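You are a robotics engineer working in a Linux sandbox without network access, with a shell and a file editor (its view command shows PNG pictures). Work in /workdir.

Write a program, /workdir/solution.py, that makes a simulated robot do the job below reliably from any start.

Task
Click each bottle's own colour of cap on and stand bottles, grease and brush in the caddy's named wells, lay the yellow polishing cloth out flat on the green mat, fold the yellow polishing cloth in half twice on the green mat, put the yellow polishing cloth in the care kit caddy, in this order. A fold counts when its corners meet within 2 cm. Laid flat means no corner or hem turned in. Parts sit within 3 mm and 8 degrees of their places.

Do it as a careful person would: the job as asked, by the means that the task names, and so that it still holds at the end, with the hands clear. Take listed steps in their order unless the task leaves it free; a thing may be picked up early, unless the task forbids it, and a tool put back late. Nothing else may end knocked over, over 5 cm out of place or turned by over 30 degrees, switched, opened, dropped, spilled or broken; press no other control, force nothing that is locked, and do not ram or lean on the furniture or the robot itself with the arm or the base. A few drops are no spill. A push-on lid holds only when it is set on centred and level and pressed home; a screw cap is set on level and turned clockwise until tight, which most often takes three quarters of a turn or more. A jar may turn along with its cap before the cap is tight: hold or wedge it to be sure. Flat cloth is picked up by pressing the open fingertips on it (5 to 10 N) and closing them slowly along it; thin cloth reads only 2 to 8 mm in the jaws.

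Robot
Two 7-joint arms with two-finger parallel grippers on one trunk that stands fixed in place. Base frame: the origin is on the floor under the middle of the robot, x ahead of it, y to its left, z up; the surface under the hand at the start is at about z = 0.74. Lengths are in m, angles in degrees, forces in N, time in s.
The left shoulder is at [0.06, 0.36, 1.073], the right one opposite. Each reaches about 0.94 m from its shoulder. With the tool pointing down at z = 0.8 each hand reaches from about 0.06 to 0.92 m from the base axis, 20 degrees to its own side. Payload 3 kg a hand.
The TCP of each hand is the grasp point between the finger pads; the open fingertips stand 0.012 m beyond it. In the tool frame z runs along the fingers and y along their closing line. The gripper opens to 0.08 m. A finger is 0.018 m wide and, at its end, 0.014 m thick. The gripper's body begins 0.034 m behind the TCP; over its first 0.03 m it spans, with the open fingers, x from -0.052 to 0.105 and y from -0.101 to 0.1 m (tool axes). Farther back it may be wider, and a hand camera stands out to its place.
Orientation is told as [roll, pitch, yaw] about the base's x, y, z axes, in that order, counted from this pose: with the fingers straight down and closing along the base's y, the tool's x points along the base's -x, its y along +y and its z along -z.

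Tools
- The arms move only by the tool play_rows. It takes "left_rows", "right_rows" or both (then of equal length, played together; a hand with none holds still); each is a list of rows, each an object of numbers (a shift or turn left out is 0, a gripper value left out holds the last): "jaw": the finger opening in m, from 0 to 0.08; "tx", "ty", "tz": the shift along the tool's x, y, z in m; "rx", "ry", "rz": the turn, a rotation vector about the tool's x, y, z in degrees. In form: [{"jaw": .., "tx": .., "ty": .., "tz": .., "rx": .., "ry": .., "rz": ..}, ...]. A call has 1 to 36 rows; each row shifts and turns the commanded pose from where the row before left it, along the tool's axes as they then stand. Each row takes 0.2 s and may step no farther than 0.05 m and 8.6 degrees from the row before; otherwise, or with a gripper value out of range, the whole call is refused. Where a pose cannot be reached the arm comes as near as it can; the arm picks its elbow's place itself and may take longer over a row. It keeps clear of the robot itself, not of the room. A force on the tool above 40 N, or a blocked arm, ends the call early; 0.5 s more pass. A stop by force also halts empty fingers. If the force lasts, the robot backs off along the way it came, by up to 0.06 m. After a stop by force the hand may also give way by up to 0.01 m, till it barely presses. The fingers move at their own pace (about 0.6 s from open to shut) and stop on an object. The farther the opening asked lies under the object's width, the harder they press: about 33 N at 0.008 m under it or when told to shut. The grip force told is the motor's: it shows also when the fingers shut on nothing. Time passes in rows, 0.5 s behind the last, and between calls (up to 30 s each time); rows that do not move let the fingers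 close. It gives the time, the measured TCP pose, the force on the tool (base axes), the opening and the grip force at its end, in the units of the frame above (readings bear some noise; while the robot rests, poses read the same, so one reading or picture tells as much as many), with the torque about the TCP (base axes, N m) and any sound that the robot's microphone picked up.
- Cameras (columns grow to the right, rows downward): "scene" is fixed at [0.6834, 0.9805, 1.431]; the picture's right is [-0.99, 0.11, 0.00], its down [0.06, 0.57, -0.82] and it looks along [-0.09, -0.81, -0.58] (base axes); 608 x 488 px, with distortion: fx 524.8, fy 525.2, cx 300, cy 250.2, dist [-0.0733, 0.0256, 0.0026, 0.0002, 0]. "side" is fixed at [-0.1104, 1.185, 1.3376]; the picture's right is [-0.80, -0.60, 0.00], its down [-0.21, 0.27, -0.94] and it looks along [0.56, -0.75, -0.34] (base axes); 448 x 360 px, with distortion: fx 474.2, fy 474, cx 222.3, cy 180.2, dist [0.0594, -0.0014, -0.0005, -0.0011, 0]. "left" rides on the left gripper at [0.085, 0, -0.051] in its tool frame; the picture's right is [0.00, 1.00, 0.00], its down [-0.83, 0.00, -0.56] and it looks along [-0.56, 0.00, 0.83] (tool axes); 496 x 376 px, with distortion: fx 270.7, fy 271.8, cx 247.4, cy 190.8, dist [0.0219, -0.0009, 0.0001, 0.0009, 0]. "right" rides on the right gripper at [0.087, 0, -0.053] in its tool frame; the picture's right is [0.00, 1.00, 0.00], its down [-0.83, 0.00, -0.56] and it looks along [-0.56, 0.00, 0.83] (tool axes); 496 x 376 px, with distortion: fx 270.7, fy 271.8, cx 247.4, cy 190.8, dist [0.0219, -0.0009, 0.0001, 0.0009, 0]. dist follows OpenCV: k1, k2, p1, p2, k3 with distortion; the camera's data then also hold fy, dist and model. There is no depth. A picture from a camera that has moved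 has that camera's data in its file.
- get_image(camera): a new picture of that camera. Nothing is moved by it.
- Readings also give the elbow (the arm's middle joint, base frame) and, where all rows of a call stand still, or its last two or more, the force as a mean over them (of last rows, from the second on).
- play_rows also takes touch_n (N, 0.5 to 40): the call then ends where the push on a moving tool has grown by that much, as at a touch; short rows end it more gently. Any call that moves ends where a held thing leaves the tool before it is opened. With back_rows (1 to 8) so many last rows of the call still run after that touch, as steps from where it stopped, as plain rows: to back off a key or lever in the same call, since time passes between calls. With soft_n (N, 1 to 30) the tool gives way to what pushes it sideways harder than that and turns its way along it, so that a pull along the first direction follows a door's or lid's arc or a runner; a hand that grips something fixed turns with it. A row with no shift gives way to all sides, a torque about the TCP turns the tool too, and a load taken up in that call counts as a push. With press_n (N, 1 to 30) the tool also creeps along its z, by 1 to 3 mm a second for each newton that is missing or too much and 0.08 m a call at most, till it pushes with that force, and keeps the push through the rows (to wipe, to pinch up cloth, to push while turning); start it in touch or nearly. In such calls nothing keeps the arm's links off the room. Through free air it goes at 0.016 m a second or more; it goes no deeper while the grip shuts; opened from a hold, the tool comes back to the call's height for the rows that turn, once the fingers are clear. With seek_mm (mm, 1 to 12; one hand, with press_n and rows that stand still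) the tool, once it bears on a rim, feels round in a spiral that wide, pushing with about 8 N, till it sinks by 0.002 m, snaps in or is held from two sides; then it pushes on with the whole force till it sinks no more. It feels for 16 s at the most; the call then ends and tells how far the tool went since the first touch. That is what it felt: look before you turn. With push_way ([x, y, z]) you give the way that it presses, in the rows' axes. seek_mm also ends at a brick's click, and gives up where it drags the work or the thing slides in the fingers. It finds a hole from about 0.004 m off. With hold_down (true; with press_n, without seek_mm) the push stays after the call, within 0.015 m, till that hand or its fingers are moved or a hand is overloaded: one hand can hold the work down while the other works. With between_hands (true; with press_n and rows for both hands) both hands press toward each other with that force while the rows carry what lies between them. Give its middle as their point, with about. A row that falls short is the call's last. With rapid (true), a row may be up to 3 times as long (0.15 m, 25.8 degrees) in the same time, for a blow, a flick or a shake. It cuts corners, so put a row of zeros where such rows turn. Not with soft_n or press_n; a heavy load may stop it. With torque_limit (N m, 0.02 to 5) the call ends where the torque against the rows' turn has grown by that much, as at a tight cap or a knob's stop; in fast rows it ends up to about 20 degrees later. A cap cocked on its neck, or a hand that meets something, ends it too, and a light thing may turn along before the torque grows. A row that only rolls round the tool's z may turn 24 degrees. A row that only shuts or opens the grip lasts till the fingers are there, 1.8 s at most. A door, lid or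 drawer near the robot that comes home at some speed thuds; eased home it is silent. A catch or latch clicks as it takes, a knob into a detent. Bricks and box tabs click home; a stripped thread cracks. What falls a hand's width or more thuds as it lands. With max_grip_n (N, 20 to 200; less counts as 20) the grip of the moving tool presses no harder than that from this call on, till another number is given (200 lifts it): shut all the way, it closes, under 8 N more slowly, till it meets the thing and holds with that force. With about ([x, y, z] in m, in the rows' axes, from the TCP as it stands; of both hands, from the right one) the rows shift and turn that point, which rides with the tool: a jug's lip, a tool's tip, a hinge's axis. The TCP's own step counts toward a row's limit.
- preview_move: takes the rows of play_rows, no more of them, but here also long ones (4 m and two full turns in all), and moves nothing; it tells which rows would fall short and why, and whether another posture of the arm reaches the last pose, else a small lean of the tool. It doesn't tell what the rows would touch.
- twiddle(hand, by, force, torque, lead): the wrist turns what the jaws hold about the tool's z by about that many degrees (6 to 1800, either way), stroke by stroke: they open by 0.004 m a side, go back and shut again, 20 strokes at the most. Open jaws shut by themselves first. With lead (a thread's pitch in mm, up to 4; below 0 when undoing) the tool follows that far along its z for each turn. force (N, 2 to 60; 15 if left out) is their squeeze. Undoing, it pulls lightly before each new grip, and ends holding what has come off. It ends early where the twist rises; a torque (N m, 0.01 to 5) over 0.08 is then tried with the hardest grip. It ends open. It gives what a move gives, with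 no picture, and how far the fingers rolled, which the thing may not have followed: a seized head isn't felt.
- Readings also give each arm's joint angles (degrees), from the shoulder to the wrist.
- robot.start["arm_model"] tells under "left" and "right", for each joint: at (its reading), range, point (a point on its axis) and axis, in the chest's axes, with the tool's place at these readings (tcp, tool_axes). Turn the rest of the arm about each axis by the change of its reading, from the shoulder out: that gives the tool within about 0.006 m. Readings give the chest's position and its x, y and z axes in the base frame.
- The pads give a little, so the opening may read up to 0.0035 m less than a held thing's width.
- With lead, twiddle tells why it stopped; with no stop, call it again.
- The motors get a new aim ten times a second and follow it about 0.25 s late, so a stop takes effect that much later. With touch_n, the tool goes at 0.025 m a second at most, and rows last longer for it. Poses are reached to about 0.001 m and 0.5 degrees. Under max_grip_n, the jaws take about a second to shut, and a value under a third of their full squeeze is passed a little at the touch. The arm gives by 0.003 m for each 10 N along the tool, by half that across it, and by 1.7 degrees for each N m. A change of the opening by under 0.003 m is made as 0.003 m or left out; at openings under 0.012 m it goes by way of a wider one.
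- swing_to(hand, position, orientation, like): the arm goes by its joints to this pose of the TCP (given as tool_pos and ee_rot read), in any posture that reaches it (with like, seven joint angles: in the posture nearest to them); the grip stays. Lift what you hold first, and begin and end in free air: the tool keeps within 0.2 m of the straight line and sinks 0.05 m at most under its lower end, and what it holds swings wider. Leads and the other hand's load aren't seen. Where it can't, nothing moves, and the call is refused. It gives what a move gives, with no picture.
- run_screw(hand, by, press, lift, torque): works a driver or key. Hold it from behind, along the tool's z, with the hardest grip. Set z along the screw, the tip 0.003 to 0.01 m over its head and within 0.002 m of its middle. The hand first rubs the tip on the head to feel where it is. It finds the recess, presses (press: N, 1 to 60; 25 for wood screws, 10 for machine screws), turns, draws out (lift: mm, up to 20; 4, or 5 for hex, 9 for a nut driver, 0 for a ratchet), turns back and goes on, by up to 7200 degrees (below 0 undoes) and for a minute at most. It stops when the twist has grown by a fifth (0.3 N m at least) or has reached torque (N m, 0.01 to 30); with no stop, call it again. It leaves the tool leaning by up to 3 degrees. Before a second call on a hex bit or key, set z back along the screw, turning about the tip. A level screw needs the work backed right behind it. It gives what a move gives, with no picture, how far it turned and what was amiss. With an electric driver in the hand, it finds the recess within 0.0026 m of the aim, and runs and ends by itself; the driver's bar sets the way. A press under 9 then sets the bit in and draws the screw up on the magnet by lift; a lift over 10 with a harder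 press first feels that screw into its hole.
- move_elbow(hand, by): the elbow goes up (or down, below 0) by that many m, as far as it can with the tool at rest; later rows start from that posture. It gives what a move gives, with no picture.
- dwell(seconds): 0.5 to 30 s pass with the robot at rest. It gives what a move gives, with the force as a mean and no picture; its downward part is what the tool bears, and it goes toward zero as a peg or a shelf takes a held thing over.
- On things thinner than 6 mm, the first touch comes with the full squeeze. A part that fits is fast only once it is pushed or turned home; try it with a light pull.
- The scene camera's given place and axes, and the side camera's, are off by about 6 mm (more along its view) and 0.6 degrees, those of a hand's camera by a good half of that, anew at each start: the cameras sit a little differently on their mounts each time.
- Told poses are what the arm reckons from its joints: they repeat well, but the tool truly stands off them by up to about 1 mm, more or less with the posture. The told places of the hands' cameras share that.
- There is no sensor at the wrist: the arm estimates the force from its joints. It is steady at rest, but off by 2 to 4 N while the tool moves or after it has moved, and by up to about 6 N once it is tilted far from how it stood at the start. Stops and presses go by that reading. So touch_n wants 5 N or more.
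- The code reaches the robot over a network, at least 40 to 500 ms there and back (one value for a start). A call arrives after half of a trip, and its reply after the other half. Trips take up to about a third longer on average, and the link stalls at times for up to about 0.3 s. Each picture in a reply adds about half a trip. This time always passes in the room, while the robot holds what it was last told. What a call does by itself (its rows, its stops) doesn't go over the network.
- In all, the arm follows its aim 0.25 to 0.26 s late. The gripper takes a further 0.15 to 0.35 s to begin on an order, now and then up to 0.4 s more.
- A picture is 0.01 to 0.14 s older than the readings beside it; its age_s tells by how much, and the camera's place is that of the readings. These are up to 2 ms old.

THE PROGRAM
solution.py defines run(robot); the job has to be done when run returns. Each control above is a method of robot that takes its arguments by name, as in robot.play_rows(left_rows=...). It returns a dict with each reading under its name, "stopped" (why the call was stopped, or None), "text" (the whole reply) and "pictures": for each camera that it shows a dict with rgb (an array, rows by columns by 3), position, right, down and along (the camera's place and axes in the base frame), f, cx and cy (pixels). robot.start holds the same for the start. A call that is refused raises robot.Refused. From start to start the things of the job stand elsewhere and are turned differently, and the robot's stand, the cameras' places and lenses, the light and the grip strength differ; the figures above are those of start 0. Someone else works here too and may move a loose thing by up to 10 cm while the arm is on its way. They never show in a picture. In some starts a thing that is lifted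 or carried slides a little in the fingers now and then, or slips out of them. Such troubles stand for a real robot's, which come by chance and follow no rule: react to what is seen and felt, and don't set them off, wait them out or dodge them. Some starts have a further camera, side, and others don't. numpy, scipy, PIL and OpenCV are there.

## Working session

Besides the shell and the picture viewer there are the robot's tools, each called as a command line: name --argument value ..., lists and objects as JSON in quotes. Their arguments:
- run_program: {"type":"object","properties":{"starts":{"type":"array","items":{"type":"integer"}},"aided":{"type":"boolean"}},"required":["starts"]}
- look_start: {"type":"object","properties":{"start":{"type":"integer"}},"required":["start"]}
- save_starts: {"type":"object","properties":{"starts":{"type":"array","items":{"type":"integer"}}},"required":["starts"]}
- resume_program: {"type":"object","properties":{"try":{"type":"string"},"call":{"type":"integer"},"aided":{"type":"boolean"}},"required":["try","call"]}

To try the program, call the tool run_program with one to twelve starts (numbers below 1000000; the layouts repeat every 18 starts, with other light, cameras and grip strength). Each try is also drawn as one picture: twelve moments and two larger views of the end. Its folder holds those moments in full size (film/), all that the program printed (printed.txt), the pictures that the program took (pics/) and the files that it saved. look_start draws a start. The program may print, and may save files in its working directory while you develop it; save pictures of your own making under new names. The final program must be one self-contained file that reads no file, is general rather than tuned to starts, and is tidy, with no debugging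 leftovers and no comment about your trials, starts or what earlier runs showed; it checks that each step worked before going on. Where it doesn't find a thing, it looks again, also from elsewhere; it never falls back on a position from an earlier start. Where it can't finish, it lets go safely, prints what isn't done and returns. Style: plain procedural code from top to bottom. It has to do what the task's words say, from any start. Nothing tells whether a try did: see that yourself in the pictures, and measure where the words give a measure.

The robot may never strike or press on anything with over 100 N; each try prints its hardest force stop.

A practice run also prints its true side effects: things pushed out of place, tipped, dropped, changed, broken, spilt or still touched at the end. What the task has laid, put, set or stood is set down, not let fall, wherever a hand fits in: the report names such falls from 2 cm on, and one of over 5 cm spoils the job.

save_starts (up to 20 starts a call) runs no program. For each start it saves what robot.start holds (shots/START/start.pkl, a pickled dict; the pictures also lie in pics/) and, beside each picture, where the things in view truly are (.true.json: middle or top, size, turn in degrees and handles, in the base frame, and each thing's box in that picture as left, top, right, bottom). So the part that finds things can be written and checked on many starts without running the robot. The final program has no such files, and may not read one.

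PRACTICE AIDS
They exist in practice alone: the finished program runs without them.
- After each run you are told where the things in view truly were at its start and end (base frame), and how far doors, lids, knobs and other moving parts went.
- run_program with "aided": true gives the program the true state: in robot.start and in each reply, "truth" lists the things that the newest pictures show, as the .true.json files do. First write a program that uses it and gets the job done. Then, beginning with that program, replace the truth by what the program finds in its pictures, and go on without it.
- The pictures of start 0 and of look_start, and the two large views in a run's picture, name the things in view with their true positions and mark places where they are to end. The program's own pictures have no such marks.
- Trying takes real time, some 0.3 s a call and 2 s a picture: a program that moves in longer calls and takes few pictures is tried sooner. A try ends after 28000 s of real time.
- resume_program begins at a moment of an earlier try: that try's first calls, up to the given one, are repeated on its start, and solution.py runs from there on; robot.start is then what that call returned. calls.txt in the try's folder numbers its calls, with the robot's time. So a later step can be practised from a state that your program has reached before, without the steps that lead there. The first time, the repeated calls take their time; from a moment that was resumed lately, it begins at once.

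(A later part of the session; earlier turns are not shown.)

```bash
cd /workdir && wc -l src/*.py && cat src/p4_cloth.py
```

```text
   104 src/dev.py
   182 src/exp.py
    42 src/exp2.py
    31 src/exp3.py
    32 src/exp4.py
    21 src/exp5.py
    19 src/exp6.py
    17 src/exp7.py
    90 src/p0_head.py
   324 src/p1_motion.py
   417 src/p2_vision.py
   331 src/p3_parts.py
   435 src/p4_cloth.py
    84 src/p5_run.py
     2 src/state.py
  2131 total


# ---------------------------------------------------------------- pinching the cloth

def strong_hand():
    """The hand that reaches more of the mat."""
    return min(HANDS, key=lambda hand: distance(world['mat'], shoulder(hand)))


def see_cloth(span=0.4):
    """Looks at the whole cloth with a free hand's camera, from farther and from elsewhere if need be."""
    hands = [hand for hand in HANDS if hand not in world['pinched']]
    for count, place in enumerate([None] * 3 + [place for lookout in CLOTH_LOOKOUTS for place in (lookout, None)]):
        try:
            view = look_at(bench_point(*place) if place else at_height(world['cloth'], TABLE), span + 0.04 * (count % 3), hands)
        except Trouble as trouble:
            print(f'Could not look for the cloth from one place: {trouble}.')
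            continue
        note_heaps(view)
        for hand in world['pinched']:
            view = hiding(view, box_corners(aims[hand], hand_boxes(0.0)))
        cloth = find_cloth(view)
        if cloth and cloth['area'] > 0.006:
            world['cloth'], world['eye'] = cloth['middle'], view['at']
            if cloth['whole'] or world['pinched']:
                return cloth
    raise Trouble('the cloth is not to be seen')


def brushing(places, height):
    """How deep the ends of a hand's body would dip into the T-shirt at some places, with the TCP at a height over the bench."""
    heights = cv2.dilate(world['heaps']['orange'], disc(2))
    cells = np.clip(np.round(grid_cells(world['heap_grid'], places)).astype(int), 0, np.array(heights.shape[::-1]) - 1)
    return np.maximum(heights[cells[..., 1], cells[..., 0]] - height - 0.03, 0)


def pinch_options(hand, spot, closing, slack):
    """The costs and poses of a hand that pinches a spot on the cloth's edge, closing along a way or within some slack of it."""
    if distance(spot['at'], shoulder(hand)) > 0.9:
        return []
    points, inward, how, options = clutter('yellow', 'orange'), angle_of(spot['inward']), PINCHES[spot['kind']], []
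    for turn in range(-slack, slack + 1, 15):
        askew = wrap(closing + turn - inward, 180)
        way, bias = heading(inward + askew), np.clip(askew, -45, 45) * (spot['kind'] == 'corner')
        point = spot['at'] + how['inset'] * heading(inward - 0.5 * bias) + how['depth'] * way
        cost = abs(turn) / 20 + max(abs(askew) - 50, 0) / 10 + 40 * brushing(point + np.outer([-0.1, 0.1], way), TIP).max()
        if all(on_bare_bench(place) for place in point + np.outer([-0.5, 0, 0.5], how['jaw'] * way)):
            options += [(cost + more, pose) for more, pose in poses_at(
                hand, at_height(point, floor_at(point) + TIP), closing + turn + np.array([-90, 90]), how['jaw'], points, range(-30, 31, 6))]
    return options


def on_bare_bench(place):
    """Whether a fingertip at a place has the bench under it, and can't catch the caddy."""
    return on_bench(place, 0.006) and (np.abs(caddy_coords(place)) > CADDY_SIZE / 2 + 0.016).any()


def pair_options(left, right, slack):
    """The costs and poses of both hands pinching a spot each, their pads in one line and their cameras best outside."""
    line, options = unit(right['at'] - left['at']), []
    for hand, spot, inward in zip(HANDS, (left, right), (line, -line)):
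        own = [(cost + 1.5 * (heading(pose[3]) @ inward < 0), pose) for cost, pose in pinch_options(hand, spot, angle_of(line) + 90, slack)]
        options.append(sorted(own, key=lambda option: option[0])[:12 if slack else None])
    pairs = [(a[0] + b[0] + crowding(poses), poses) for a, b in itertools.product(*options) for poses in [{'left': a[1], 'right': b[1]}]]
    return sorted((pair for pair in pairs if np.isfinite(pair[0])), key=lambda pair: pair[0])[:30]


def crowding(poses):
    gap = arms_gap(poses)
    return 200 * max(0.033 - gap, 0) if gap > CROWD else np.inf


def closing_rows(pose, spot):
    """Rows that shut the fingers. At the last fold the inner one stays put: it pins all layers, and the outer one sweeps them up."""
    if spot['kind'] != 'spine':
        return [{'jaw': 0.0}, {}]
    side, openings = np.sign(tool_axes(pose)[:2, 1] @ spot['inward']), np.append(np.linspace(PINCHES['spine']['jaw'], 0.013, 8), 0.0)
    return [{'jaw': float(after), 'ty': float(side * min(before - after, 0.008) / 2)} for before, after in zip(openings, openings[1:])] + [{}] * 4


def pinch(poses, spots):
    """Brings one or both hands over their spots, looks again where those lie, presses on them and shuts the fingers."""
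    starts = {}
    for hand in sorted(poses, key=lambda hand: hand == strong_hand()):
        pose, spot, how = poses[hand], spots[hand], PINCHES[spots[hand]['kind']]
        above = shifted(pose, dz=0.1)
        aside = shifted(above, *0.07 * unit((pose - aims[OTHER[hand]])[:2]))
        travel(hand, aside if world['pinched'] and can_reach(hand, aside) else above, jaw=how['jaw'])
        world['pinched'].add(hand)
        move(hand, above)
        shift = spot_again(look(hand), spot, world['eye']) - spot['at']
        pose = shifted(pose, *(shift if spot['kind'] == 'corner' else shift @ spot['inward'] * spot['inward']))
        starts[hand] = shifted(pose, *-0.012 * tool_axes(pose)[:, 2])
    move_hands({hand: [shifted(pose, dz=0.03)] for hand, pose in starts.items()}, step=0.015)
    move_hands({hand: [pose] for hand, pose in starts.items()}, step=0.005, touch_n=12)
    rows = {hand + '_rows': [{}] * 7 + closing_rows(poses[hand], spots[hand]) for hand in poses}
    stopped = call('play_rows', **rows, press_n=how['press'], max_grip_n=20)['stopped']
    aims.update({hand: measured_pose(hand) for hand in poses})
    if stopped:
        raise Trouble(stopped)
    check_pinches(poses)
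    if max(map(width, poses)) > JAMMED:
        set_jaws(poses, 0.0, max_grip_n=200)
    move_hands({hand: [shifted(aims[hand], dz=0.03)] for hand in poses}, step=0.015, rest=1)
    check_pinches(poses, how['least'])


def check_pinches(hands=HANDS, least=0.001):
    if any(width(hand) < least for hand in hands):
        raise Trouble('the fingers do not hold the cloth')


def farthest(hand, forward):
    """The pose that a hand comes to if it goes as much of a level way forward as it can."""
    poses = [lifted(hand, shifted(aims[hand], *share * np.array(forward)), 0.0) for share in (1.0, 0.8, 0.6, 0.4, 0.2)]
    return next((pose for pose in poses if can_reach(hand, pose) and room_gap(pose) > 0.002), aims[hand])


def release(*hands, forward=(0.0, 0.0)):
    """Opens the fingers and draws the hands back, after going some way forward: the rear finger then smooths the pinched edge out."""
    make_way(hands[0], [lifted(hands[0], aims[hands[0]], TRAVEL_Z)])
    swept = {hand: farthest(hand, forward) for hand in hands}
    move_hands({hand: [farthest(hand, 0.008 * unit(np.array(forward)))] for hand in hands}, jaw=0.018, rest=2)
    clear = {hand: shifted(pose, *-0.05 * tool_axes(pose)[:, 2]) for hand, pose in swept.items()}
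    move_hands({hand: [swept[hand], clear[hand], lifted(hand, clear[hand], TRAVEL_Z)] for hand in hands}, step=0.012)
    world['pinched'] -= set(hands)


def put_cloth_down():
    """After a mishap: lays what still hangs from the hands on the bench and lets go of it."""
    holders = [hand for hand in world['pinched'] if PINCHES['corner']['least'] <= width(hand) < 0.02]
    if any(aims[hand][2] > MAT_TOP + 0.07 or not on_bench(aims[hand], 0.0) for hand in holders):
        keeper = 'right' if 'right' in holders else 'left'
        if OTHER[keeper] in world['pinched']:
            release(OTHER[keeper])
        drag_by_one(keeper)
    elif holders:
        move_hands({hand: [make_pose(at_height(aims[hand], min(aims[hand][2], floor_at(aims[hand][:2]) + 0.025)), aims[hand][3], aims[hand][4:])]
                    for hand in holders}, step=0.015)
    if world['pinched']:
        release(*world['pinched'])


# ---------------------------------------------------------------- laying the cloth

def drag_by_one(hand):
    """Hangs the cloth from one hand in front of the bench and drags it up over the edge. It trails out as a kite."""
    places = [bench_point(0.0, -along, MAT_TOP + up) for along, up in KITE_PATH]
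    lanes = [max(u for u in np.arange(-0.4, -0.159, 0.005) if distance(place + bench_point(u, 0.0) - bench_point(0.0, 0.0), shoulder('right')) < reach)
             for place, reach in zip(places, (0.77, 0.81, 0.83, 0.83, 0.79))]
    points, options = clutter('yellow', 'orange'), []
    for yaw in yaw_choices(hand, bench_point(-0.2, 0.0), world['mat_yaw'], 15):
        path = [reaching(hand, bench_point(u, -along, MAT_TOP + up), yaw) for u, (along, up) in zip(lanes, KITE_PATH)]
        cost = abs(wrap(yaw - world['mat_yaw'] - 15, 180)) / 20 + abs(yaw - bearing(hand, path[-1])) / 100
        options.append((cost + strain(hand, list(np.linspace(path[-2], path[-1], 8)) + path, points), path))
    if not cheapest(options):
        raise Trouble('the hand has no way to lay the cloth')
    path = [reaching(hand, at_height(aims[hand], MAT_TOP + KITE_PATH[0, 1] + 0.04), aims[hand][3]), *cheapest(options)[1]]
    make_way(hand, path)
    move(hand, *path[:2], step=0.03, rest=1)
    check_pinches([hand])
    move(hand, *path[2:4], step=0.025)
    move(hand, *path[4:], step=0.018)
    world['cloth'], world['leading'] = (path[-1][:2] + path[-2][:2]) / 2, [path[-1][:2]]
    check_pinches([hand])


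def station(sweep, along, up, roll=0.0):
    """The poses of both hands at one place of a sweep, their fingers pointing back by some roll.

    A sweep has a base point and a way to go, the line from the left hand to the right one and their span,
    and for each hand a grip: its yaw off that line, and how far its fingers lean toward the other hand.
    """
    way, line = heading(sweep['way']), heading(sweep['line'])
    return {hand: reaching(hand, at_height(sweep['base'] + along * way + side * sweep['span'] / 2 * line, MAT_TOP + up),
                           sweep['line'] + sweep[hand][0], -side * sweep[hand][1] * line - roll * way) for hand, side in zip(HANDS, (-1, 1))}


def sweep_of(poses):
    """The sweep on which two hands stand."""
    line = wrap(angle_of(poses['right'] - poses['left']) + 90) - 90
    return {'base': (poses['left'] + poses['right'])[:2] / 2, 'way': 0.0, 'line': line, 'span': distance(poses['left'], poses['right']),
            **{hand: np.array([poses[hand][3] - line, -side * poses[hand][4:] @ heading(line)]) for hand, side in zip(HANDS, (-1, 1))}}


def strain(hand, poses, points):
    """What it costs a hand to pass through some poses of a sweep."""
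    free = all(can_reach(hand, pose) and room_gap(pose, 0.03, points) > 0.002 and wrist_clears(hand, pose, points) for pose in poses)
    return max(np.linalg.norm(pose[4:]) for pose in poses) / 20 if free else np.inf


def edge_sketches(span, skew, run):
    """Sweeps that drag the cloth up over the bench's front edge, the right hand leading by some skew; each with a cost."""
    end, line = bench_point(0.012 - MAT_SIZE[0] / 2, -run)[:2], wrap(world['mat_yaw'] + skew - 90) - 90
    for slant in (0, 8, 16):
        way = world['mat_yaw'] - 90 + slant
        yield slant / 8, {'base': end - span / 2 * heading(line) - run * heading(way), 'way': way, 'line': line, 'span': span}


def open_sketches(span, places, ground):
    """For each line and way, the cost and the sweep whose base suits the arms best, with a stretch of its way lying on the mat."""
    bases = make_grid(bench_point(-0.08, 0.0), world['mat_yaw'], 0.15, 0.15, 0.006).reshape(-1, 2)
    natural = angle_of(sum(heading(bearing(hand, bench_point(-0.1, 0.0))) for hand in HANDS)) - 90
    for line, side in itertools.product(natural + wrap(world['mat_yaw'] + np.arange(0, 360, 10) - natural), (90, -90)):
        way, across = heading(line + side), heading(line)
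        patch = bases[:, None] + [along * way + aside * (span / 2 + 0.01) * across for along in ground for aside in (-1, 1)]
        costs = 300 * np.maximum(np.abs(bench_coords(patch)) + 0.006 - MAT_SIZE / 2, 0).max(axis=(1, 2))
        for hand, aside in zip(HANDS, (-1, 1)):
            spots = bases[:, None] + np.outer(places[:, 0], way) + aside * span / 2 * across
            far = np.linalg.norm(spots - shoulder(hand)[:2], axis=2).max(axis=1)
            costs += far + 25 * np.maximum(far - 0.79, 0) + 1000 * np.maximum(far - 0.885, 0)
            costs += 40 * np.maximum(*(brushing(spots + end * way, places[:, 1]).max(axis=1) for end in (-0.1, 0.1)))
        if abs(line - natural) < 80:
            yield costs.min(), {'base': bases[costs.argmin()], 'way': line + side, 'line': line, 'span': span}


def plan_sweep(sketches, places):
    """The best of some sketched sweeps, with the grips in which the arms pass its places (along, up); None if they can't."""
    points, now, plans = clutter('yellow', 'orange'), sweep_of(aims) if world['pinched'] else None, []
    for cost, sketch in sorted(sketches, key=lambda sketch: sketch[0])[:14]:
        grips = []
        for hand in HANDS:
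            options = []
            for grip in itertools.product(range(-360, 541, 180), (0, 6, 12, 18, 24)):
                poses = [station({**sketch, 'left': grip, 'right': grip}, *place)[hand] for place in places] \
                    if -230 < (sketch['line'] + grip[0] - bearing(hand, sketch['base'])) * (1 if hand == 'left' else -1) < 135 else []
                if poses and np.isfinite(strain(hand, poses, points)):
                    change = np.abs(grip - now[hand]) @ [1 / 20, 1 / 60] if now else grip[1] / 20
                    options.append((change + strain(hand, poses, points), np.array(grip, float), poses))
            grips.append(options)
        for left, right in itertools.product(*grips):
            crowded = max(crowding({'left': a, 'right': b}) for a, b in zip(left[2], right[2])) / (3 if now else 1)
            turn = abs(sketch['line'] - now['line']) / 60 if now else 0
            plans.append((cost + left[0] + right[0] + crowded + turn, {**sketch, 'left': left[1], 'right': right[1]}))
    return cheapest(plans) and cheapest(plans)[1]


def follow(stations, **options):
    move_hands({hand: [poses[hand] for poses in stations] for hand in HANDS}, **options)
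    check_pinches()


def lay_by_two(shape, skew=0.0):
    """Hangs the cloth from both hands and drags it out on the mat, over the bench's edge if the arms can do that. Gives the way."""
    now, (path, open_path) = sweep_of(aims), TWO_HAND_PATHS[shape]
    sweep = plan_sweep(edge_sketches(now['span'], skew, path[-1, 0]), path)
    if sweep is None:
        path, half = open_path, SIDE / (2 if shape == 'whole' else 4)
        sweep = plan_sweep(open_sketches(now['span'], path[[0, -1]], (-half, half)), path[[0, -2, -1]])
    if sweep is None:
        raise Trouble('the arms have no way to lay the cloth')
    goal = {**sweep, 'base': sweep['base'] + path[0, 0] * heading(sweep['way']), 'way': 0.0}
    follow([station({key: now[key] + share * (goal[key] - now[key]) for key in now}, 0.0, up * path[0, 1])
            for share, up in ((0.1, 0.4), (0.25, 0.7), (0.45, 0.95), (0.6, 1.0), (0.8, 1.0))] + [station(sweep, *path[0])], step=0.022, rest=3)
    follow([station(sweep, *place) for place in path[1:]], step=0.015)
    world['cloth'], world['leading'] = sweep['base'], [aims[hand][:2] for hand in HANDS]
    release(*HANDS, forward=0.025 * heading(sweep['way']))
    return sweep['way']


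# ---------------------------------------------------------------- spreading the cloth

def lies_flat(cloth):
    """Whether the cloth is a full square with four sharp corners, all of it on the mat."""
    tips = np.array([tip['at'] for tip in box_tips(cloth)])
    sharp = all(any(corner['quality'] > 0.2 and distance(corner['at'], tip) < 0.008 for corner in cloth['corners']) for tip in tips)
    full = np.linalg.norm(tips - np.roll(tips, 1, axis=0), axis=1).min() > SIDE - 0.006 and cloth['area'] > SIDE ** 2
    return sharp and full and (np.abs(bench_coords(cloth['outline'])) < MAT_SIZE / 2 + 0.008).all()


def just_held(corner):
    return any(distance(corner['at'], place) < 0.06 for place in world['leading'])


def whole_hems(cloth):
    """The pairs of tips that look like the two ends of a hem, each with its flaws; those that were just held count as flawed."""
    hems = [(hem_flaws(cloth, *ends), ends) for ends in itertools.permutations([corner for corner in cloth['corners'] if corner['quality'] > 0.25], 2)]
    return [(flaws + 2 * sum(map(just_held, ends)), ends) for flaws, ends in hems if flaws < 5]


def lay_by_hem(cloth):
    """Lays the cloth out by the two corners of a hem. Tells whether it shows one that the hands can take."""
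    best = cheapest((flaws + cost / 3, poses, {'left': left, 'right': right}) for flaws, ends in whole_hems(cloth)
                    for left, right in (ends, ends[::-1]) for cost, poses in pair_options(left, right, 30))
    if best:
        pinch(*best[1:])
        lay_by_two('whole')
    return bool(best)


def lay_by_corner(cloth):
    """Takes the tip that is likeliest to be a corner and drags the cloth out by it. The right hand keeps its hold."""
    best = cheapest((cost / 6 - 3 * corner['quality'] - 10 * distance(corner['at'], cloth['middle']) + 2 * just_held(corner) + (hand == 'left'),
                     hand, pose, corner) for corner in cloth['corners'] for hand in HANDS
                    for cost, pose in pinch_options(hand, corner, angle_of(corner['inward']), 75))
    if best is None:
        raise Trouble('no hand can get at the cloth')
    _, hand, pose, corner = best
    pinch({hand: pose}, {hand: corner})
    drag_by_one(hand)
    if hand == 'left':
        release(hand)


def lay_by_side(cloth):
    """While the right hand holds the kite's head, takes one of its side tips and lays it out by both: that frees a whole hem."""
    held, options = aims['right'][:2], []
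    for side in () if whole_hems(cloth) else (90, -90):
        outward = heading(angle_of(cloth['middle'] - held) + side)
        tip = tip_of(cloth['outline'], held, outward, 0.34)
        corner = {'kind': 'corner', 'at': tip, 'inward': -outward}
        options += [(cost + crowding({'left': pose, 'right': aims['right']}) - 30 * (tip - held) @ outward, pose, corner)
                    for cost, pose in pinch_options('left', corner, angle_of(tip - held) + 90, 45) if distance(tip, held) > SIDE - 0.035]
    if cheapest(options):
        _, pose, corner = cheapest(options)
        pinch({'left': pose}, {'left': corner})
        lay_by_two('whole', 20.0)
    else:
        release('right')


def spread(cloth):
    """Takes one step toward a flat cloth. A hem that didn't open the cloth out isn't tried again."""
    fruitless = world['by hem'] and cloth['area'] < 0.75 * SIDE ** 2
    world['by hem'] = False
    if world['pinched']:
        lay_by_side(cloth)
    elif not fruitless and lay_by_hem(cloth):
        world['by hem'] = True
    else:
        lay_by_corner(cloth)


# ---------------------------------------------------------------- folding and stowing the cloth

def is_folded(cloth, folds):
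    """Whether the outline is the full rectangle that so many good folds leave."""
    _, _, length, breadth = rectangle(cloth['outline'])
    return abs(length - SIDE / folds - 0.012) < 0.022 and abs(breadth - SIDE / 2 - 0.008) < 0.018 and cloth['area'] > 0.84 * length * breadth


def side_middles(cloth, kind):
    """The middles of the four sides of a cloth that is roughly a rectangle, as spots to pinch."""
    tips = [tip['at'] for tip in box_tips(cloth)]
    return [{'kind': kind, 'at': tip_of(cloth['outline'], (a + b) / 2, -inward, 0.04, 2.0), 'inward': inward}
            for a, b in zip(tips, tips[1:] + tips[:1]) for inward in [heading(angle_of(b - a) + 90)]]


def last_fold(cloth, kind):
    """The middle of the fold that was made last."""
    return min(side_middles(cloth, kind), key=lambda spot: spot['inward'] @ heading(world['spines'][-1]))


def fold_once(cloth):
    """Lifts the cloth by its middle line, so that both halves hang together, and lays it down. Tells whether the hands can do that."""
    spots = side_middles(cloth, 'hem')
    best = cheapest((cost, poses, {'left': spots[k], 'right': spots[k - 2]})
                    for k in range(4) for cost, poses in pair_options(spots[k], spots[k - 2], 0))
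    if best:
        pinch(*best[1:])
        world['spines'] = [lay_by_two('halved')]
    return bool(best)


def fold_twice(cloth):
    """Lifts the once folded cloth by its centre, so that all four corners hang together, and drags it up over the bench's edge."""
    hand, spot, points, options = strong_hand(), last_fold(cloth, 'centre'), clutter('yellow', 'orange'), []
    for cost, pose in pinch_options(hand, spot, angle_of(spot['inward']) + 90, 0):
        for u, toward in itertools.product((-0.09, -0.11), (0, 180)):
            lean = heading(world['mat_yaw'] + toward)
            for yaw in yaw_choices(hand, bench_point(u, 0.0), pose[3] + angle_of(-lean) - angle_of(spot['inward']), 360):
                path = [reaching(hand, bench_point(u, -along, MAT_TOP + up), yaw, tilt * lean) for along, up, tilt in CENTRE_PATH]
                options.append((cost + abs(pose[4:] @ spot['inward'] - 18) / 4 + toward / 90 + abs(yaw - pose[3]) / 200
                                + strain(hand, path, points), pose, path, lean))
    if not cheapest(options):
        raise Trouble('the hand has no way to fold the cloth again')
    _, pose, path, lean = cheapest(options)
    make_way(hand, [pose, *path])
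    pinch({hand: pose}, {hand: spot})
    move(hand, reaching(hand, at_height(aims[hand], path[0][2]), aims[hand][3], -CENTRE_PATH[0][2] * spot['inward']), step=0.012)
    move(hand, path[0], step=0.025, rest=5)
    move(hand, *path[1:], step=0.012)
    check_pinches([hand])
    way = heading(world['mat_yaw'] - 90)
    release(hand, forward=0.025 * way)
    world['cloth'], world['spines'] = path[-1][:2] - 0.07 * way, [angle_of(way + lean), angle_of(way - lean)]


def stow_cloth(cloth):
    """Takes the folded cloth by its last fold and draws it, low so that its layers stay together, over the rim into the caddy's tray."""
    search('caddy')
    hand, spot, points, options = strong_hand(), last_fold(cloth, 'spine'), clutter('yellow'), []
    tray = caddy_points(world['caddy'], TRAY)
    way = world['mat_yaw'] + 180 + wrap(world['caddy'][2] - world['mat_yaw'], 90)
    for cost, pose in pinch_options(hand, spot, angle_of(spot['inward']), 0):
        yaw = pose[3] + wrap(way - angle_of(-spot['inward']))
        path = [reaching(hand, at_height(tray + along * heading(way), CADDY_FLOOR + up), yaw) for along, up in STOW_PATH]
        options.append((cost + strain(hand, path, points[points[:, 2] > CADDY_TOP]), pose, path))
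    if not cheapest(options):
        raise Trouble('the hand has no way to bring the cloth into the tray')
    _, pose, path = cheapest(options)
    make_way(hand, [pose, *path])
    pinch({hand: pose}, {hand: spot})
    move(hand, *path, step=0.01, turn=4)
    check_pinches([hand], PINCHES['spine']['least'])
    release(hand)
    world['cloth'], world['spines'] = tray, [spine + path[0][3] - pose[3] for spine in world['spines']]


def in_tray(cloth):
    return (np.abs(caddy_coords(cloth['outline']) - TRAY) < 0.095).all()


def cloth_step():
    """Looks at the cloth and does what it calls for next. Tells whether it lies folded in the tray."""
    cloth = see_cloth(0.3 if len(world['spines']) == 2 else 0.4)
    if world['spines'] and not is_folded(cloth, len(world['spines'])):
        print('The fold is not good enough; the cloth is spread out again.')
        world['spines'], world['leading'] = [], []
    if len(world['spines']) == 2:
        if in_tray(cloth):
            return True
        stow_cloth(cloth)
    elif world['spines']:
        fold_twice(cloth)
    elif world['pinched'] or not (lies_flat(cloth) and fold_once(cloth)):
        spread(cloth)
    return False


def find_mat_closely():
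    """Corrects the mat's place from a hand camera's view of all of it."""
    mat = find_mat([look_at(bench_point(-0.03, 0.0), 0.42)])
    if mat and distance(mat[0], world['mat']) < 0.04:
        world['mat'], world['mat_yaw'] = mat
```

resume_program --try "067_start19" --call 253 --aided true

```text
start 19: the program ran to its end; ended at 538 s after 21 calls; force stops 0; side effects: polish cloth is still touched; picture: runs/068_start19/film.png
truly, at the start (base frame, m): oil bottle middle [0.608, 0.11, 0.784], turned -133.0 degrees; wash bottle middle [0.654, 0.0, 0.789], turned 94.0 degrees; grease tub middle [0.544, 0.149, 0.759], turned -122.0 degrees; chain brush middle [0.477, 0.229, 0.758], turned -60.0 degrees; bottle cap middle [0.408, 0.288, 0.75], turned -146.0 degrees; bottle cap middle [0.438, 0.323, 0.75], turned 42.0 degrees; yellow polishing cloth middle [0.632, -0.114, 0.755], its own corners [[0.617, -0.138, 0.741], [0.556, -0.068, 0.741], [0.617, -0.172, 0.759], [0.7, -0.228, 0.741]], 28% lying open; green mat top [0.709, 0.38, 0.742], turned 135.0 degrees; care kit caddy top [0.377, 0.121, 0.744], turned -135.0 degrees; care kit caddy middle [0.408, 0.09, 0.751], turned -135.0 degrees; orange t-shirt middle [0.799, 0.089, 0.762], its own corners (two of the hem, then the upper outer ends) [[0.818, 0.141, 0.743], [0.8, 0.082, 0.742], [0.732, 0.11, 0.741], [0.911, 0.039, 0.741]], the middle of its top edge [0.792, 0.032, 0.742], 22% lying open
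truly, at the end (base frame, m): oil bottle middle [0.523, 0.07, 0.788], turned -131.0 degrees; wash bottle middle [0.493, 0.04, 0.793], turned 109.0 degrees; grease tub middle [0.461, 0.006, 0.763], turned -164.0 degrees; chain brush middle [0.429, -0.026, 0.762], turned -134.0 degrees; bottle cap middle [0.523, 0.07, 0.826], turned -171.0 degrees; bottle cap middle [0.493, 0.04, 0.836], turned 56.0 degrees; yellow polishing cloth middle [0.438, 0.427, 0.817], its own corners [[0.441, 0.428, 0.729], [0.457, 0.43, 0.726], [0.452, 0.425, 0.726], [0.454, 0.418, 0.723]], 10% lying open; green mat top [0.709, 0.38, 0.742], turned 135.0 degrees; care kit caddy top [0.377, 0.121, 0.744], turned -135.0 degrees; care kit caddy middle [0.408, 0.09, 0.751], turned -135.0 degrees
^^^^^^^^^^^^^^^^^^^^^^^^^^^^^^^^^^^^^^^^^^^^^^^^^^^^^^^^^^^^^^^^^^^^^^^^^
  File "solution.py", line 346, in move
    return move_hands({hand: waypoints}, **options)
  File "solution.py", line 337, in move_hands
    raise Trouble(stopped or 'an arm fell short')
<run_path>.Trouble: an arm fell short
```

```bash
cd /workdir && cat src/exp7.py && cat src/p0_head.py && tail -30 runs/068_start19/out.txt && cat cl.sh
```

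```text
def rep1(tag,hand,way,lean):
    look('scene'); C,_=true_cloth(); ax=np.array([heading(way),-lean]); p=aims[hand]
    if C is not None: say(tag,'#%d'%(len(LOG)-1),'w %.1f'%(1000*width(hand)),[(1000*np.r_[ax@(c[:2]-p[:2]),c[2]-p[2]]).round().astype(int).tolist() for c in C],'max gap',max(round(1000*float(np.linalg.norm(a-b))) for a,b in itertools.combinations(C,2)))
def diamond(trials,t0=18,kind='centre',end=True):
    cloth=see_cloth(0.4); hand='left'; spot=last_fold(cloth,kind); inw=spot['inward']
    pose=cheapest([o for o in pinch_options(hand,spot,angle_of(inw)+90,0) if abs(o[1][4:]@inw-t0)<1])[1]
    park('right',[pose]); pinch({hand:pose},{hand:spot}); p=aims[hand].copy()
    move(hand,make_pose(at_height(p,MAT_TOP+0.21),p[3],-trials[0][1]*inw),step=0.012)
    for toward,t1,slant in trials:
        say('trial',toward,t1,slant)
        way=world['mat_yaw']-90; lean=heading(world['mat_yaw']+toward); yaw=yaw_choices(hand,bench_point(-0.11,0),p[3]+angle_of(-lean)-angle_of(inw),360)[0]
        st=lambda a,up,t:reaching(hand,bench_point(-0.11,-a,MAT_TOP+up)+[*(np.tan(np.radians(slant))*(a+0.08)*lean),0],yaw,t*lean)
        lo=0.04+max(t1-35,0)*0.0016
        move(hand,make_pose(at_height(aims[hand][:2]-0.1*heading(way)*(aims[hand][2]<0.9),MAT_TOP+0.21),aims[hand][3],aims[hand][4:]),st(-0.225,0.21,t1),step=0.025,rest=5); rep1('hang',hand,way,lean)
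        move(hand,st(-0.225,0.07,t1),st(-0.17,lo,t1),st(0.04,0.03,min(t1,25)),step=0.012); rep1('down',hand,way,lean)
    release(hand,forward=0.025*heading(way)); w=heading(way); world['spines']=[angle_of(w+lean),angle_of(w-lean)]; world['cloth']=bench_point(-0.11,0.04)[:2]; see_cloth(0.3)
"""Packs a bicycle care kit: caps the bottles, fills the caddy, then spreads, folds and stows the cloth.

A pose is [x, y, z, yaw, lean_x, lean_y]: the TCP, the turn about the fingers, and the level
direction in which the fingers lean, with the lean in degrees as its length.
"""
import itertools

import cv2
import numpy as np
from scipy.optimize import least_squares
from scipy.spatial.transform import Rotation

HANDS = ('left', 'right')
OTHER = {'left': 'right', 'right': 'left'}
TABLE = 0.74
MAT_TOP = TABLE + 0.002
CLOTH_LEVEL = MAT_TOP + 0.003
TRAVEL_Z, CARRY_Z = TABLE + 0.16, TABLE + 0.22

# The robot: link lengths, and the hand as boxes (x, y and z limits in tool axes).
UPPER_ARM, FOREARM, WRIST_OFFSET, HAND_LENGTH = 0.3266, 0.3928, 0.088, 0.207
REACH = 0.703
TIP = 0.012
FINGERS_DOWN = np.diag([-1.0, 1.0, -1.0])
CAMERA_AT, SIGHT_LINE = np.array([0.086, 0.0, -0.052]), np.array([-0.42, 0.0, 0.907])
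HAND_BOXES = np.array([[[-0.035, 0.035], [-0.102, 0.102], [-0.11, -0.034]],
                       [[-0.053, 0.0], [-0.03, 0.03], [-0.11, -0.034]],
                       [[0.0, 0.106], [-0.025, 0.025], [-0.11, -0.036]],
                       [[-0.06, 0.06], [-0.06, 0.06], [-0.28, -0.11]]])

# The things of the job. A label is its u, v and z on the caddy, its length and its breadth.
MAT_SIZE = np.array([0.44, 0.325])
CADDY_SIZE, CADDY_TOP, CADDY_FLOOR = np.array([0.18, 0.268]), TABLE + 0.022, TABLE + 0.004
LABELS = np.array([[0.0697, -0.0529, CADDY_TOP, 0.0238, 0.0106], [0.0251, -0.0529, CADDY_TOP, 0.0374, 0.0093],
                   [-0.0217, -0.0527, CADDY_TOP, 0.0373, 0.0072], [-0.0665, -0.0526, CADDY_TOP, 0.0371, 0.0084],
                   [-0.0006, 0.0452, CADDY_FLOOR, 0.051, 0.011]])
WELLS = {'brush': (-0.0669, -0.0944), 'grease': (-0.0221, -0.0946), 'wash': (0.0248, -0.0948), 'oil': (0.0678, -0.095)}
TRAY = (0.0, 0.044)
BOTTLES = ('oil', 'wash')
CAP_RADIUS, CAP_HEIGHT = 0.0095, 0.02
CAP_SECTIONS = [(True, [(0.0, CAP_RADIUS), (CAP_HEIGHT, CAP_RADIUS)])]
PARTS = {
    'oil': {'colour': 'blue', 'seat': 0.072, 'sections': [
        (True, [(0.0, 0.0145), (0.027, 0.0145)]), (False, [(0.027, 0.0145), (0.052, 0.0145)]),
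        (True, [(0.052, 0.0145), (0.064, 0.0145), (0.072, 0.007)]), (False, [(0.072, 0.006), (0.078, 0.006), (0.088, 0.002)])]},
    'wash': {'colour': 'green', 'seat': 0.082, 'sections': [
        (True, [(0.0, 0.0175), (0.028, 0.0175)]), (False, [(0.028, 0.0175), (0.061, 0.0175)]),
        (True, [(0.061, 0.0175), (0.074, 0.0175), (0.082, 0.007)]), (False, [(0.082, 0.006), (0.088, 0.006), (0.098, 0.002)])]},
    'oil cap': {'colour': 'blue', 'sections': CAP_SECTIONS},
    'wash cap': {'colour': 'green', 'sections': CAP_SECTIONS},
    'brush': {'colour': 'wood', 'sections': [(False, [(0.0, 0.01), (0.02, 0.01)]), (True, [(0.02, 0.01), (0.036, 0.01)])]},
    'grease': {'colour': 'light', 'sections': [(False, [(0.0, 0.02), (0.038, 0.02)]), (True, [(0.038, 0.02)])]}}

# Places to look at on the bench (u, v), and from how far.
LOOKOUTS = ((-0.3, 0.04, 0.38), (-0.29, -0.26, 0.38), (-0.08, -0.05, 0.38), (-0.45, -0.3, 0.3), (-0.45, 0.02, 0.3),
            (-0.27, -0.15, 0.26), (-0.27, 0.08, 0.26), (-0.27, -0.36, 0.26), (0.05, 0.0, 0.38))
CLOTH_LOOKOUTS = ((-0.42, -0.3), (-0.08, 0.0), (-0.3, 0.0), (0.1, 0.0), (-0.2, -0.3))

# The length of the cloth's side.
SIDE = 0.27
# How the cloth is pinched: at a corner, at the middle of a hem, at the middle of its first fold, and by its second fold. For each the
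# opening, how far in from the cloth's edge and then along the closing line, the push, and the least that it reads in the jaws.
PINCHES = {'corner': {'jaw': 0.038, 'inset': 0.0105, 'depth': 0.019, 'press': 8, 'least': 0.001},
           'hem': {'jaw': 0.044, 'inset': 0.012, 'depth': 0.0, 'press': 8, 'least': 0.001},
           'centre': {'jaw': 0.044, 'inset': 0.014, 'depth': 0.0, 'press': 8, 'least': 0.001},
           'spine': {'jaw': 0.06, 'inset': 0.028, 'depth': 0.0, 'press': 10, 'least': 0.002}}
# The ways on which the hands lay the cloth: how far past the place that it is to lie on, how high, and how far the fingers lean.
# Two hands lay it whole or halved, from in front of the bench or else from over it. One hand lays it by a corner or by its centre.
TWO_HAND_PATHS = {
    'whole': (np.array([(-0.22, 0.29, 0), (-0.22, 0.12, 0), (-0.16, 0.05, 0), (0.08, 0.035, 0), (0.11, 0.02, 0)]),
              np.array([(-0.2, 0.3, 0), (-0.2, 0.265, 0), (-0.12, 0.24, 0), (-0.04, 0.19, 0), (0.04, 0.11, 0), (0.09, 0.04, 0), (0.11, 0.02, 0)])),
    'halved': (np.array([(-0.21, 0.17, 0), (-0.21, 0.06, 0), (-0.17, 0.035, 0), (0.02, 0.02, 0)]),
               np.array([(-0.15, 0.165, 30), (-0.1, 0.125, 30), (-0.03, 0.1, 30), (0.05, 0.04, 20), (0.06, 0.022, 5)]))}
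KITE_PATH = np.array([(-0.22, 0.42), (-0.23, 0.3), (-0.23, 0.12), (-0.16, 0.05), (0.14, 0.028)])
CENTRE_PATH = ((-0.225, 0.21, 35), (-0.225, 0.07, 35), (-0.17, 0.04, 35), (0.04, 0.03, 25))
STOW_PATH = ((-0.2, 0.04), (-0.12, 0.046), (-0.06, 0.046), (0.005, 0.04), (0.025, 0.027))
CROWD = 0.01
JAMMED = 0.007

TRIES, CLOTH_STEPS = 5, 30

robot = None
readings = {}      # the newest value of every reading
aims = {}          # hand -> the pose it was last sent to
mounts = {}        # hand -> correction of its camera's place and turn
world = {}         # what has been found on the bench


class Trouble(Exception):
    """A step did not go as planned; the caller looks again and retries."""
! 493.5 ['left hand out of reach, approached as far as the arm can: row 1']
C| see #0 t494 open 0.51 area 0.54 281x144 gaps [6, 277, 277, 276, 277, 4]
! 499.2 ['left hand out of reach, approached as far as the arm can: row 1']
C| again left #1 moved [-0. -1.] true []
C| pinch #2 l w4.1 
C| trial 0 35 0
C| hang #3 w 3.7 [[7, -28, -179], [16, -33, -181], [17, -29, -181], [20, -23, -183]] max gap 15
C| down #4 w 3.7 [[-156, -5, -22], [-156, -14, -25], [-154, -5, -28], [-156, 0, -29]] max gap 15
C| trial 0 35 25
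C| hang #5 w 3.7 [[4, -21, -180], [15, -35, -183], [16, -27, -184], [22, -23, -186]] max gap 19
! 537.5 ["left hand out of reach, approached as far as the arm can: row 4 (row 4: the arm would meet the robot's body; short by 0.005 m and 0.0 degrees)"]
Traceback (most recent call last):
  File "solution.py", line 1782, in run
    try: (resumed if STATE else _run)(r)
         ~~~~~~~~~~~~~~~~~~~~~~~~~~~~^^^
  File "solution.py", line 1777, in resumed
    exec(RESUME)
    ~~~~^^^^^^^^
  File "<string>", line 1, in <module>
  File "solution.py", line 1803, in diamond
    move(hand,st(-0.225,0.07,t1),st(-0.17,lo,t1),st(0.04,0.03,min(t1,25)),step=0.012); rep1('down',hand,way,lean)
    ~~~~^^^^^^^^^^^^^^^^^^^^^^^^^^^^^^^^^^^^^^^^^^^^^^^^^^^^^^^^^^^^^^^^^^^^^^^^^^^^^
  File "solution.py", line 346, in move
    return move_hands({hand: waypoints}, **options)
  File "solution.py", line 337, in move_hands
    raise Trouble(stopped or 'an arm fell short')
<run_path>.Trouble: an arm fell short
{'left': array([-1.47939771,  6.31550322,  0.81107506,  0.14045533,  0.49250257,
        0.13196608]), 'right': array([-1.52810131,  0.61374807,  5.23892375, -0.40314712,  0.16818172,
       -0.19559012])}
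for r in "$@"; do echo == $r; grep 'C|\|went wrong\|While making\|Gave up\|not good\|!\|Error\|Could' /workdir/runs/$r/out.txt | grep -v "can: row 1.]\|since the first\|snap\|\['stops so far: .'\]\|take_both\|again [lr]" | sed 's/ *C| //; s/ gaps \[[^]]*\] corners//; s/ box / /; s/ base \[.*\] #/ #/' | cut -c1-${W:-150}; done
```

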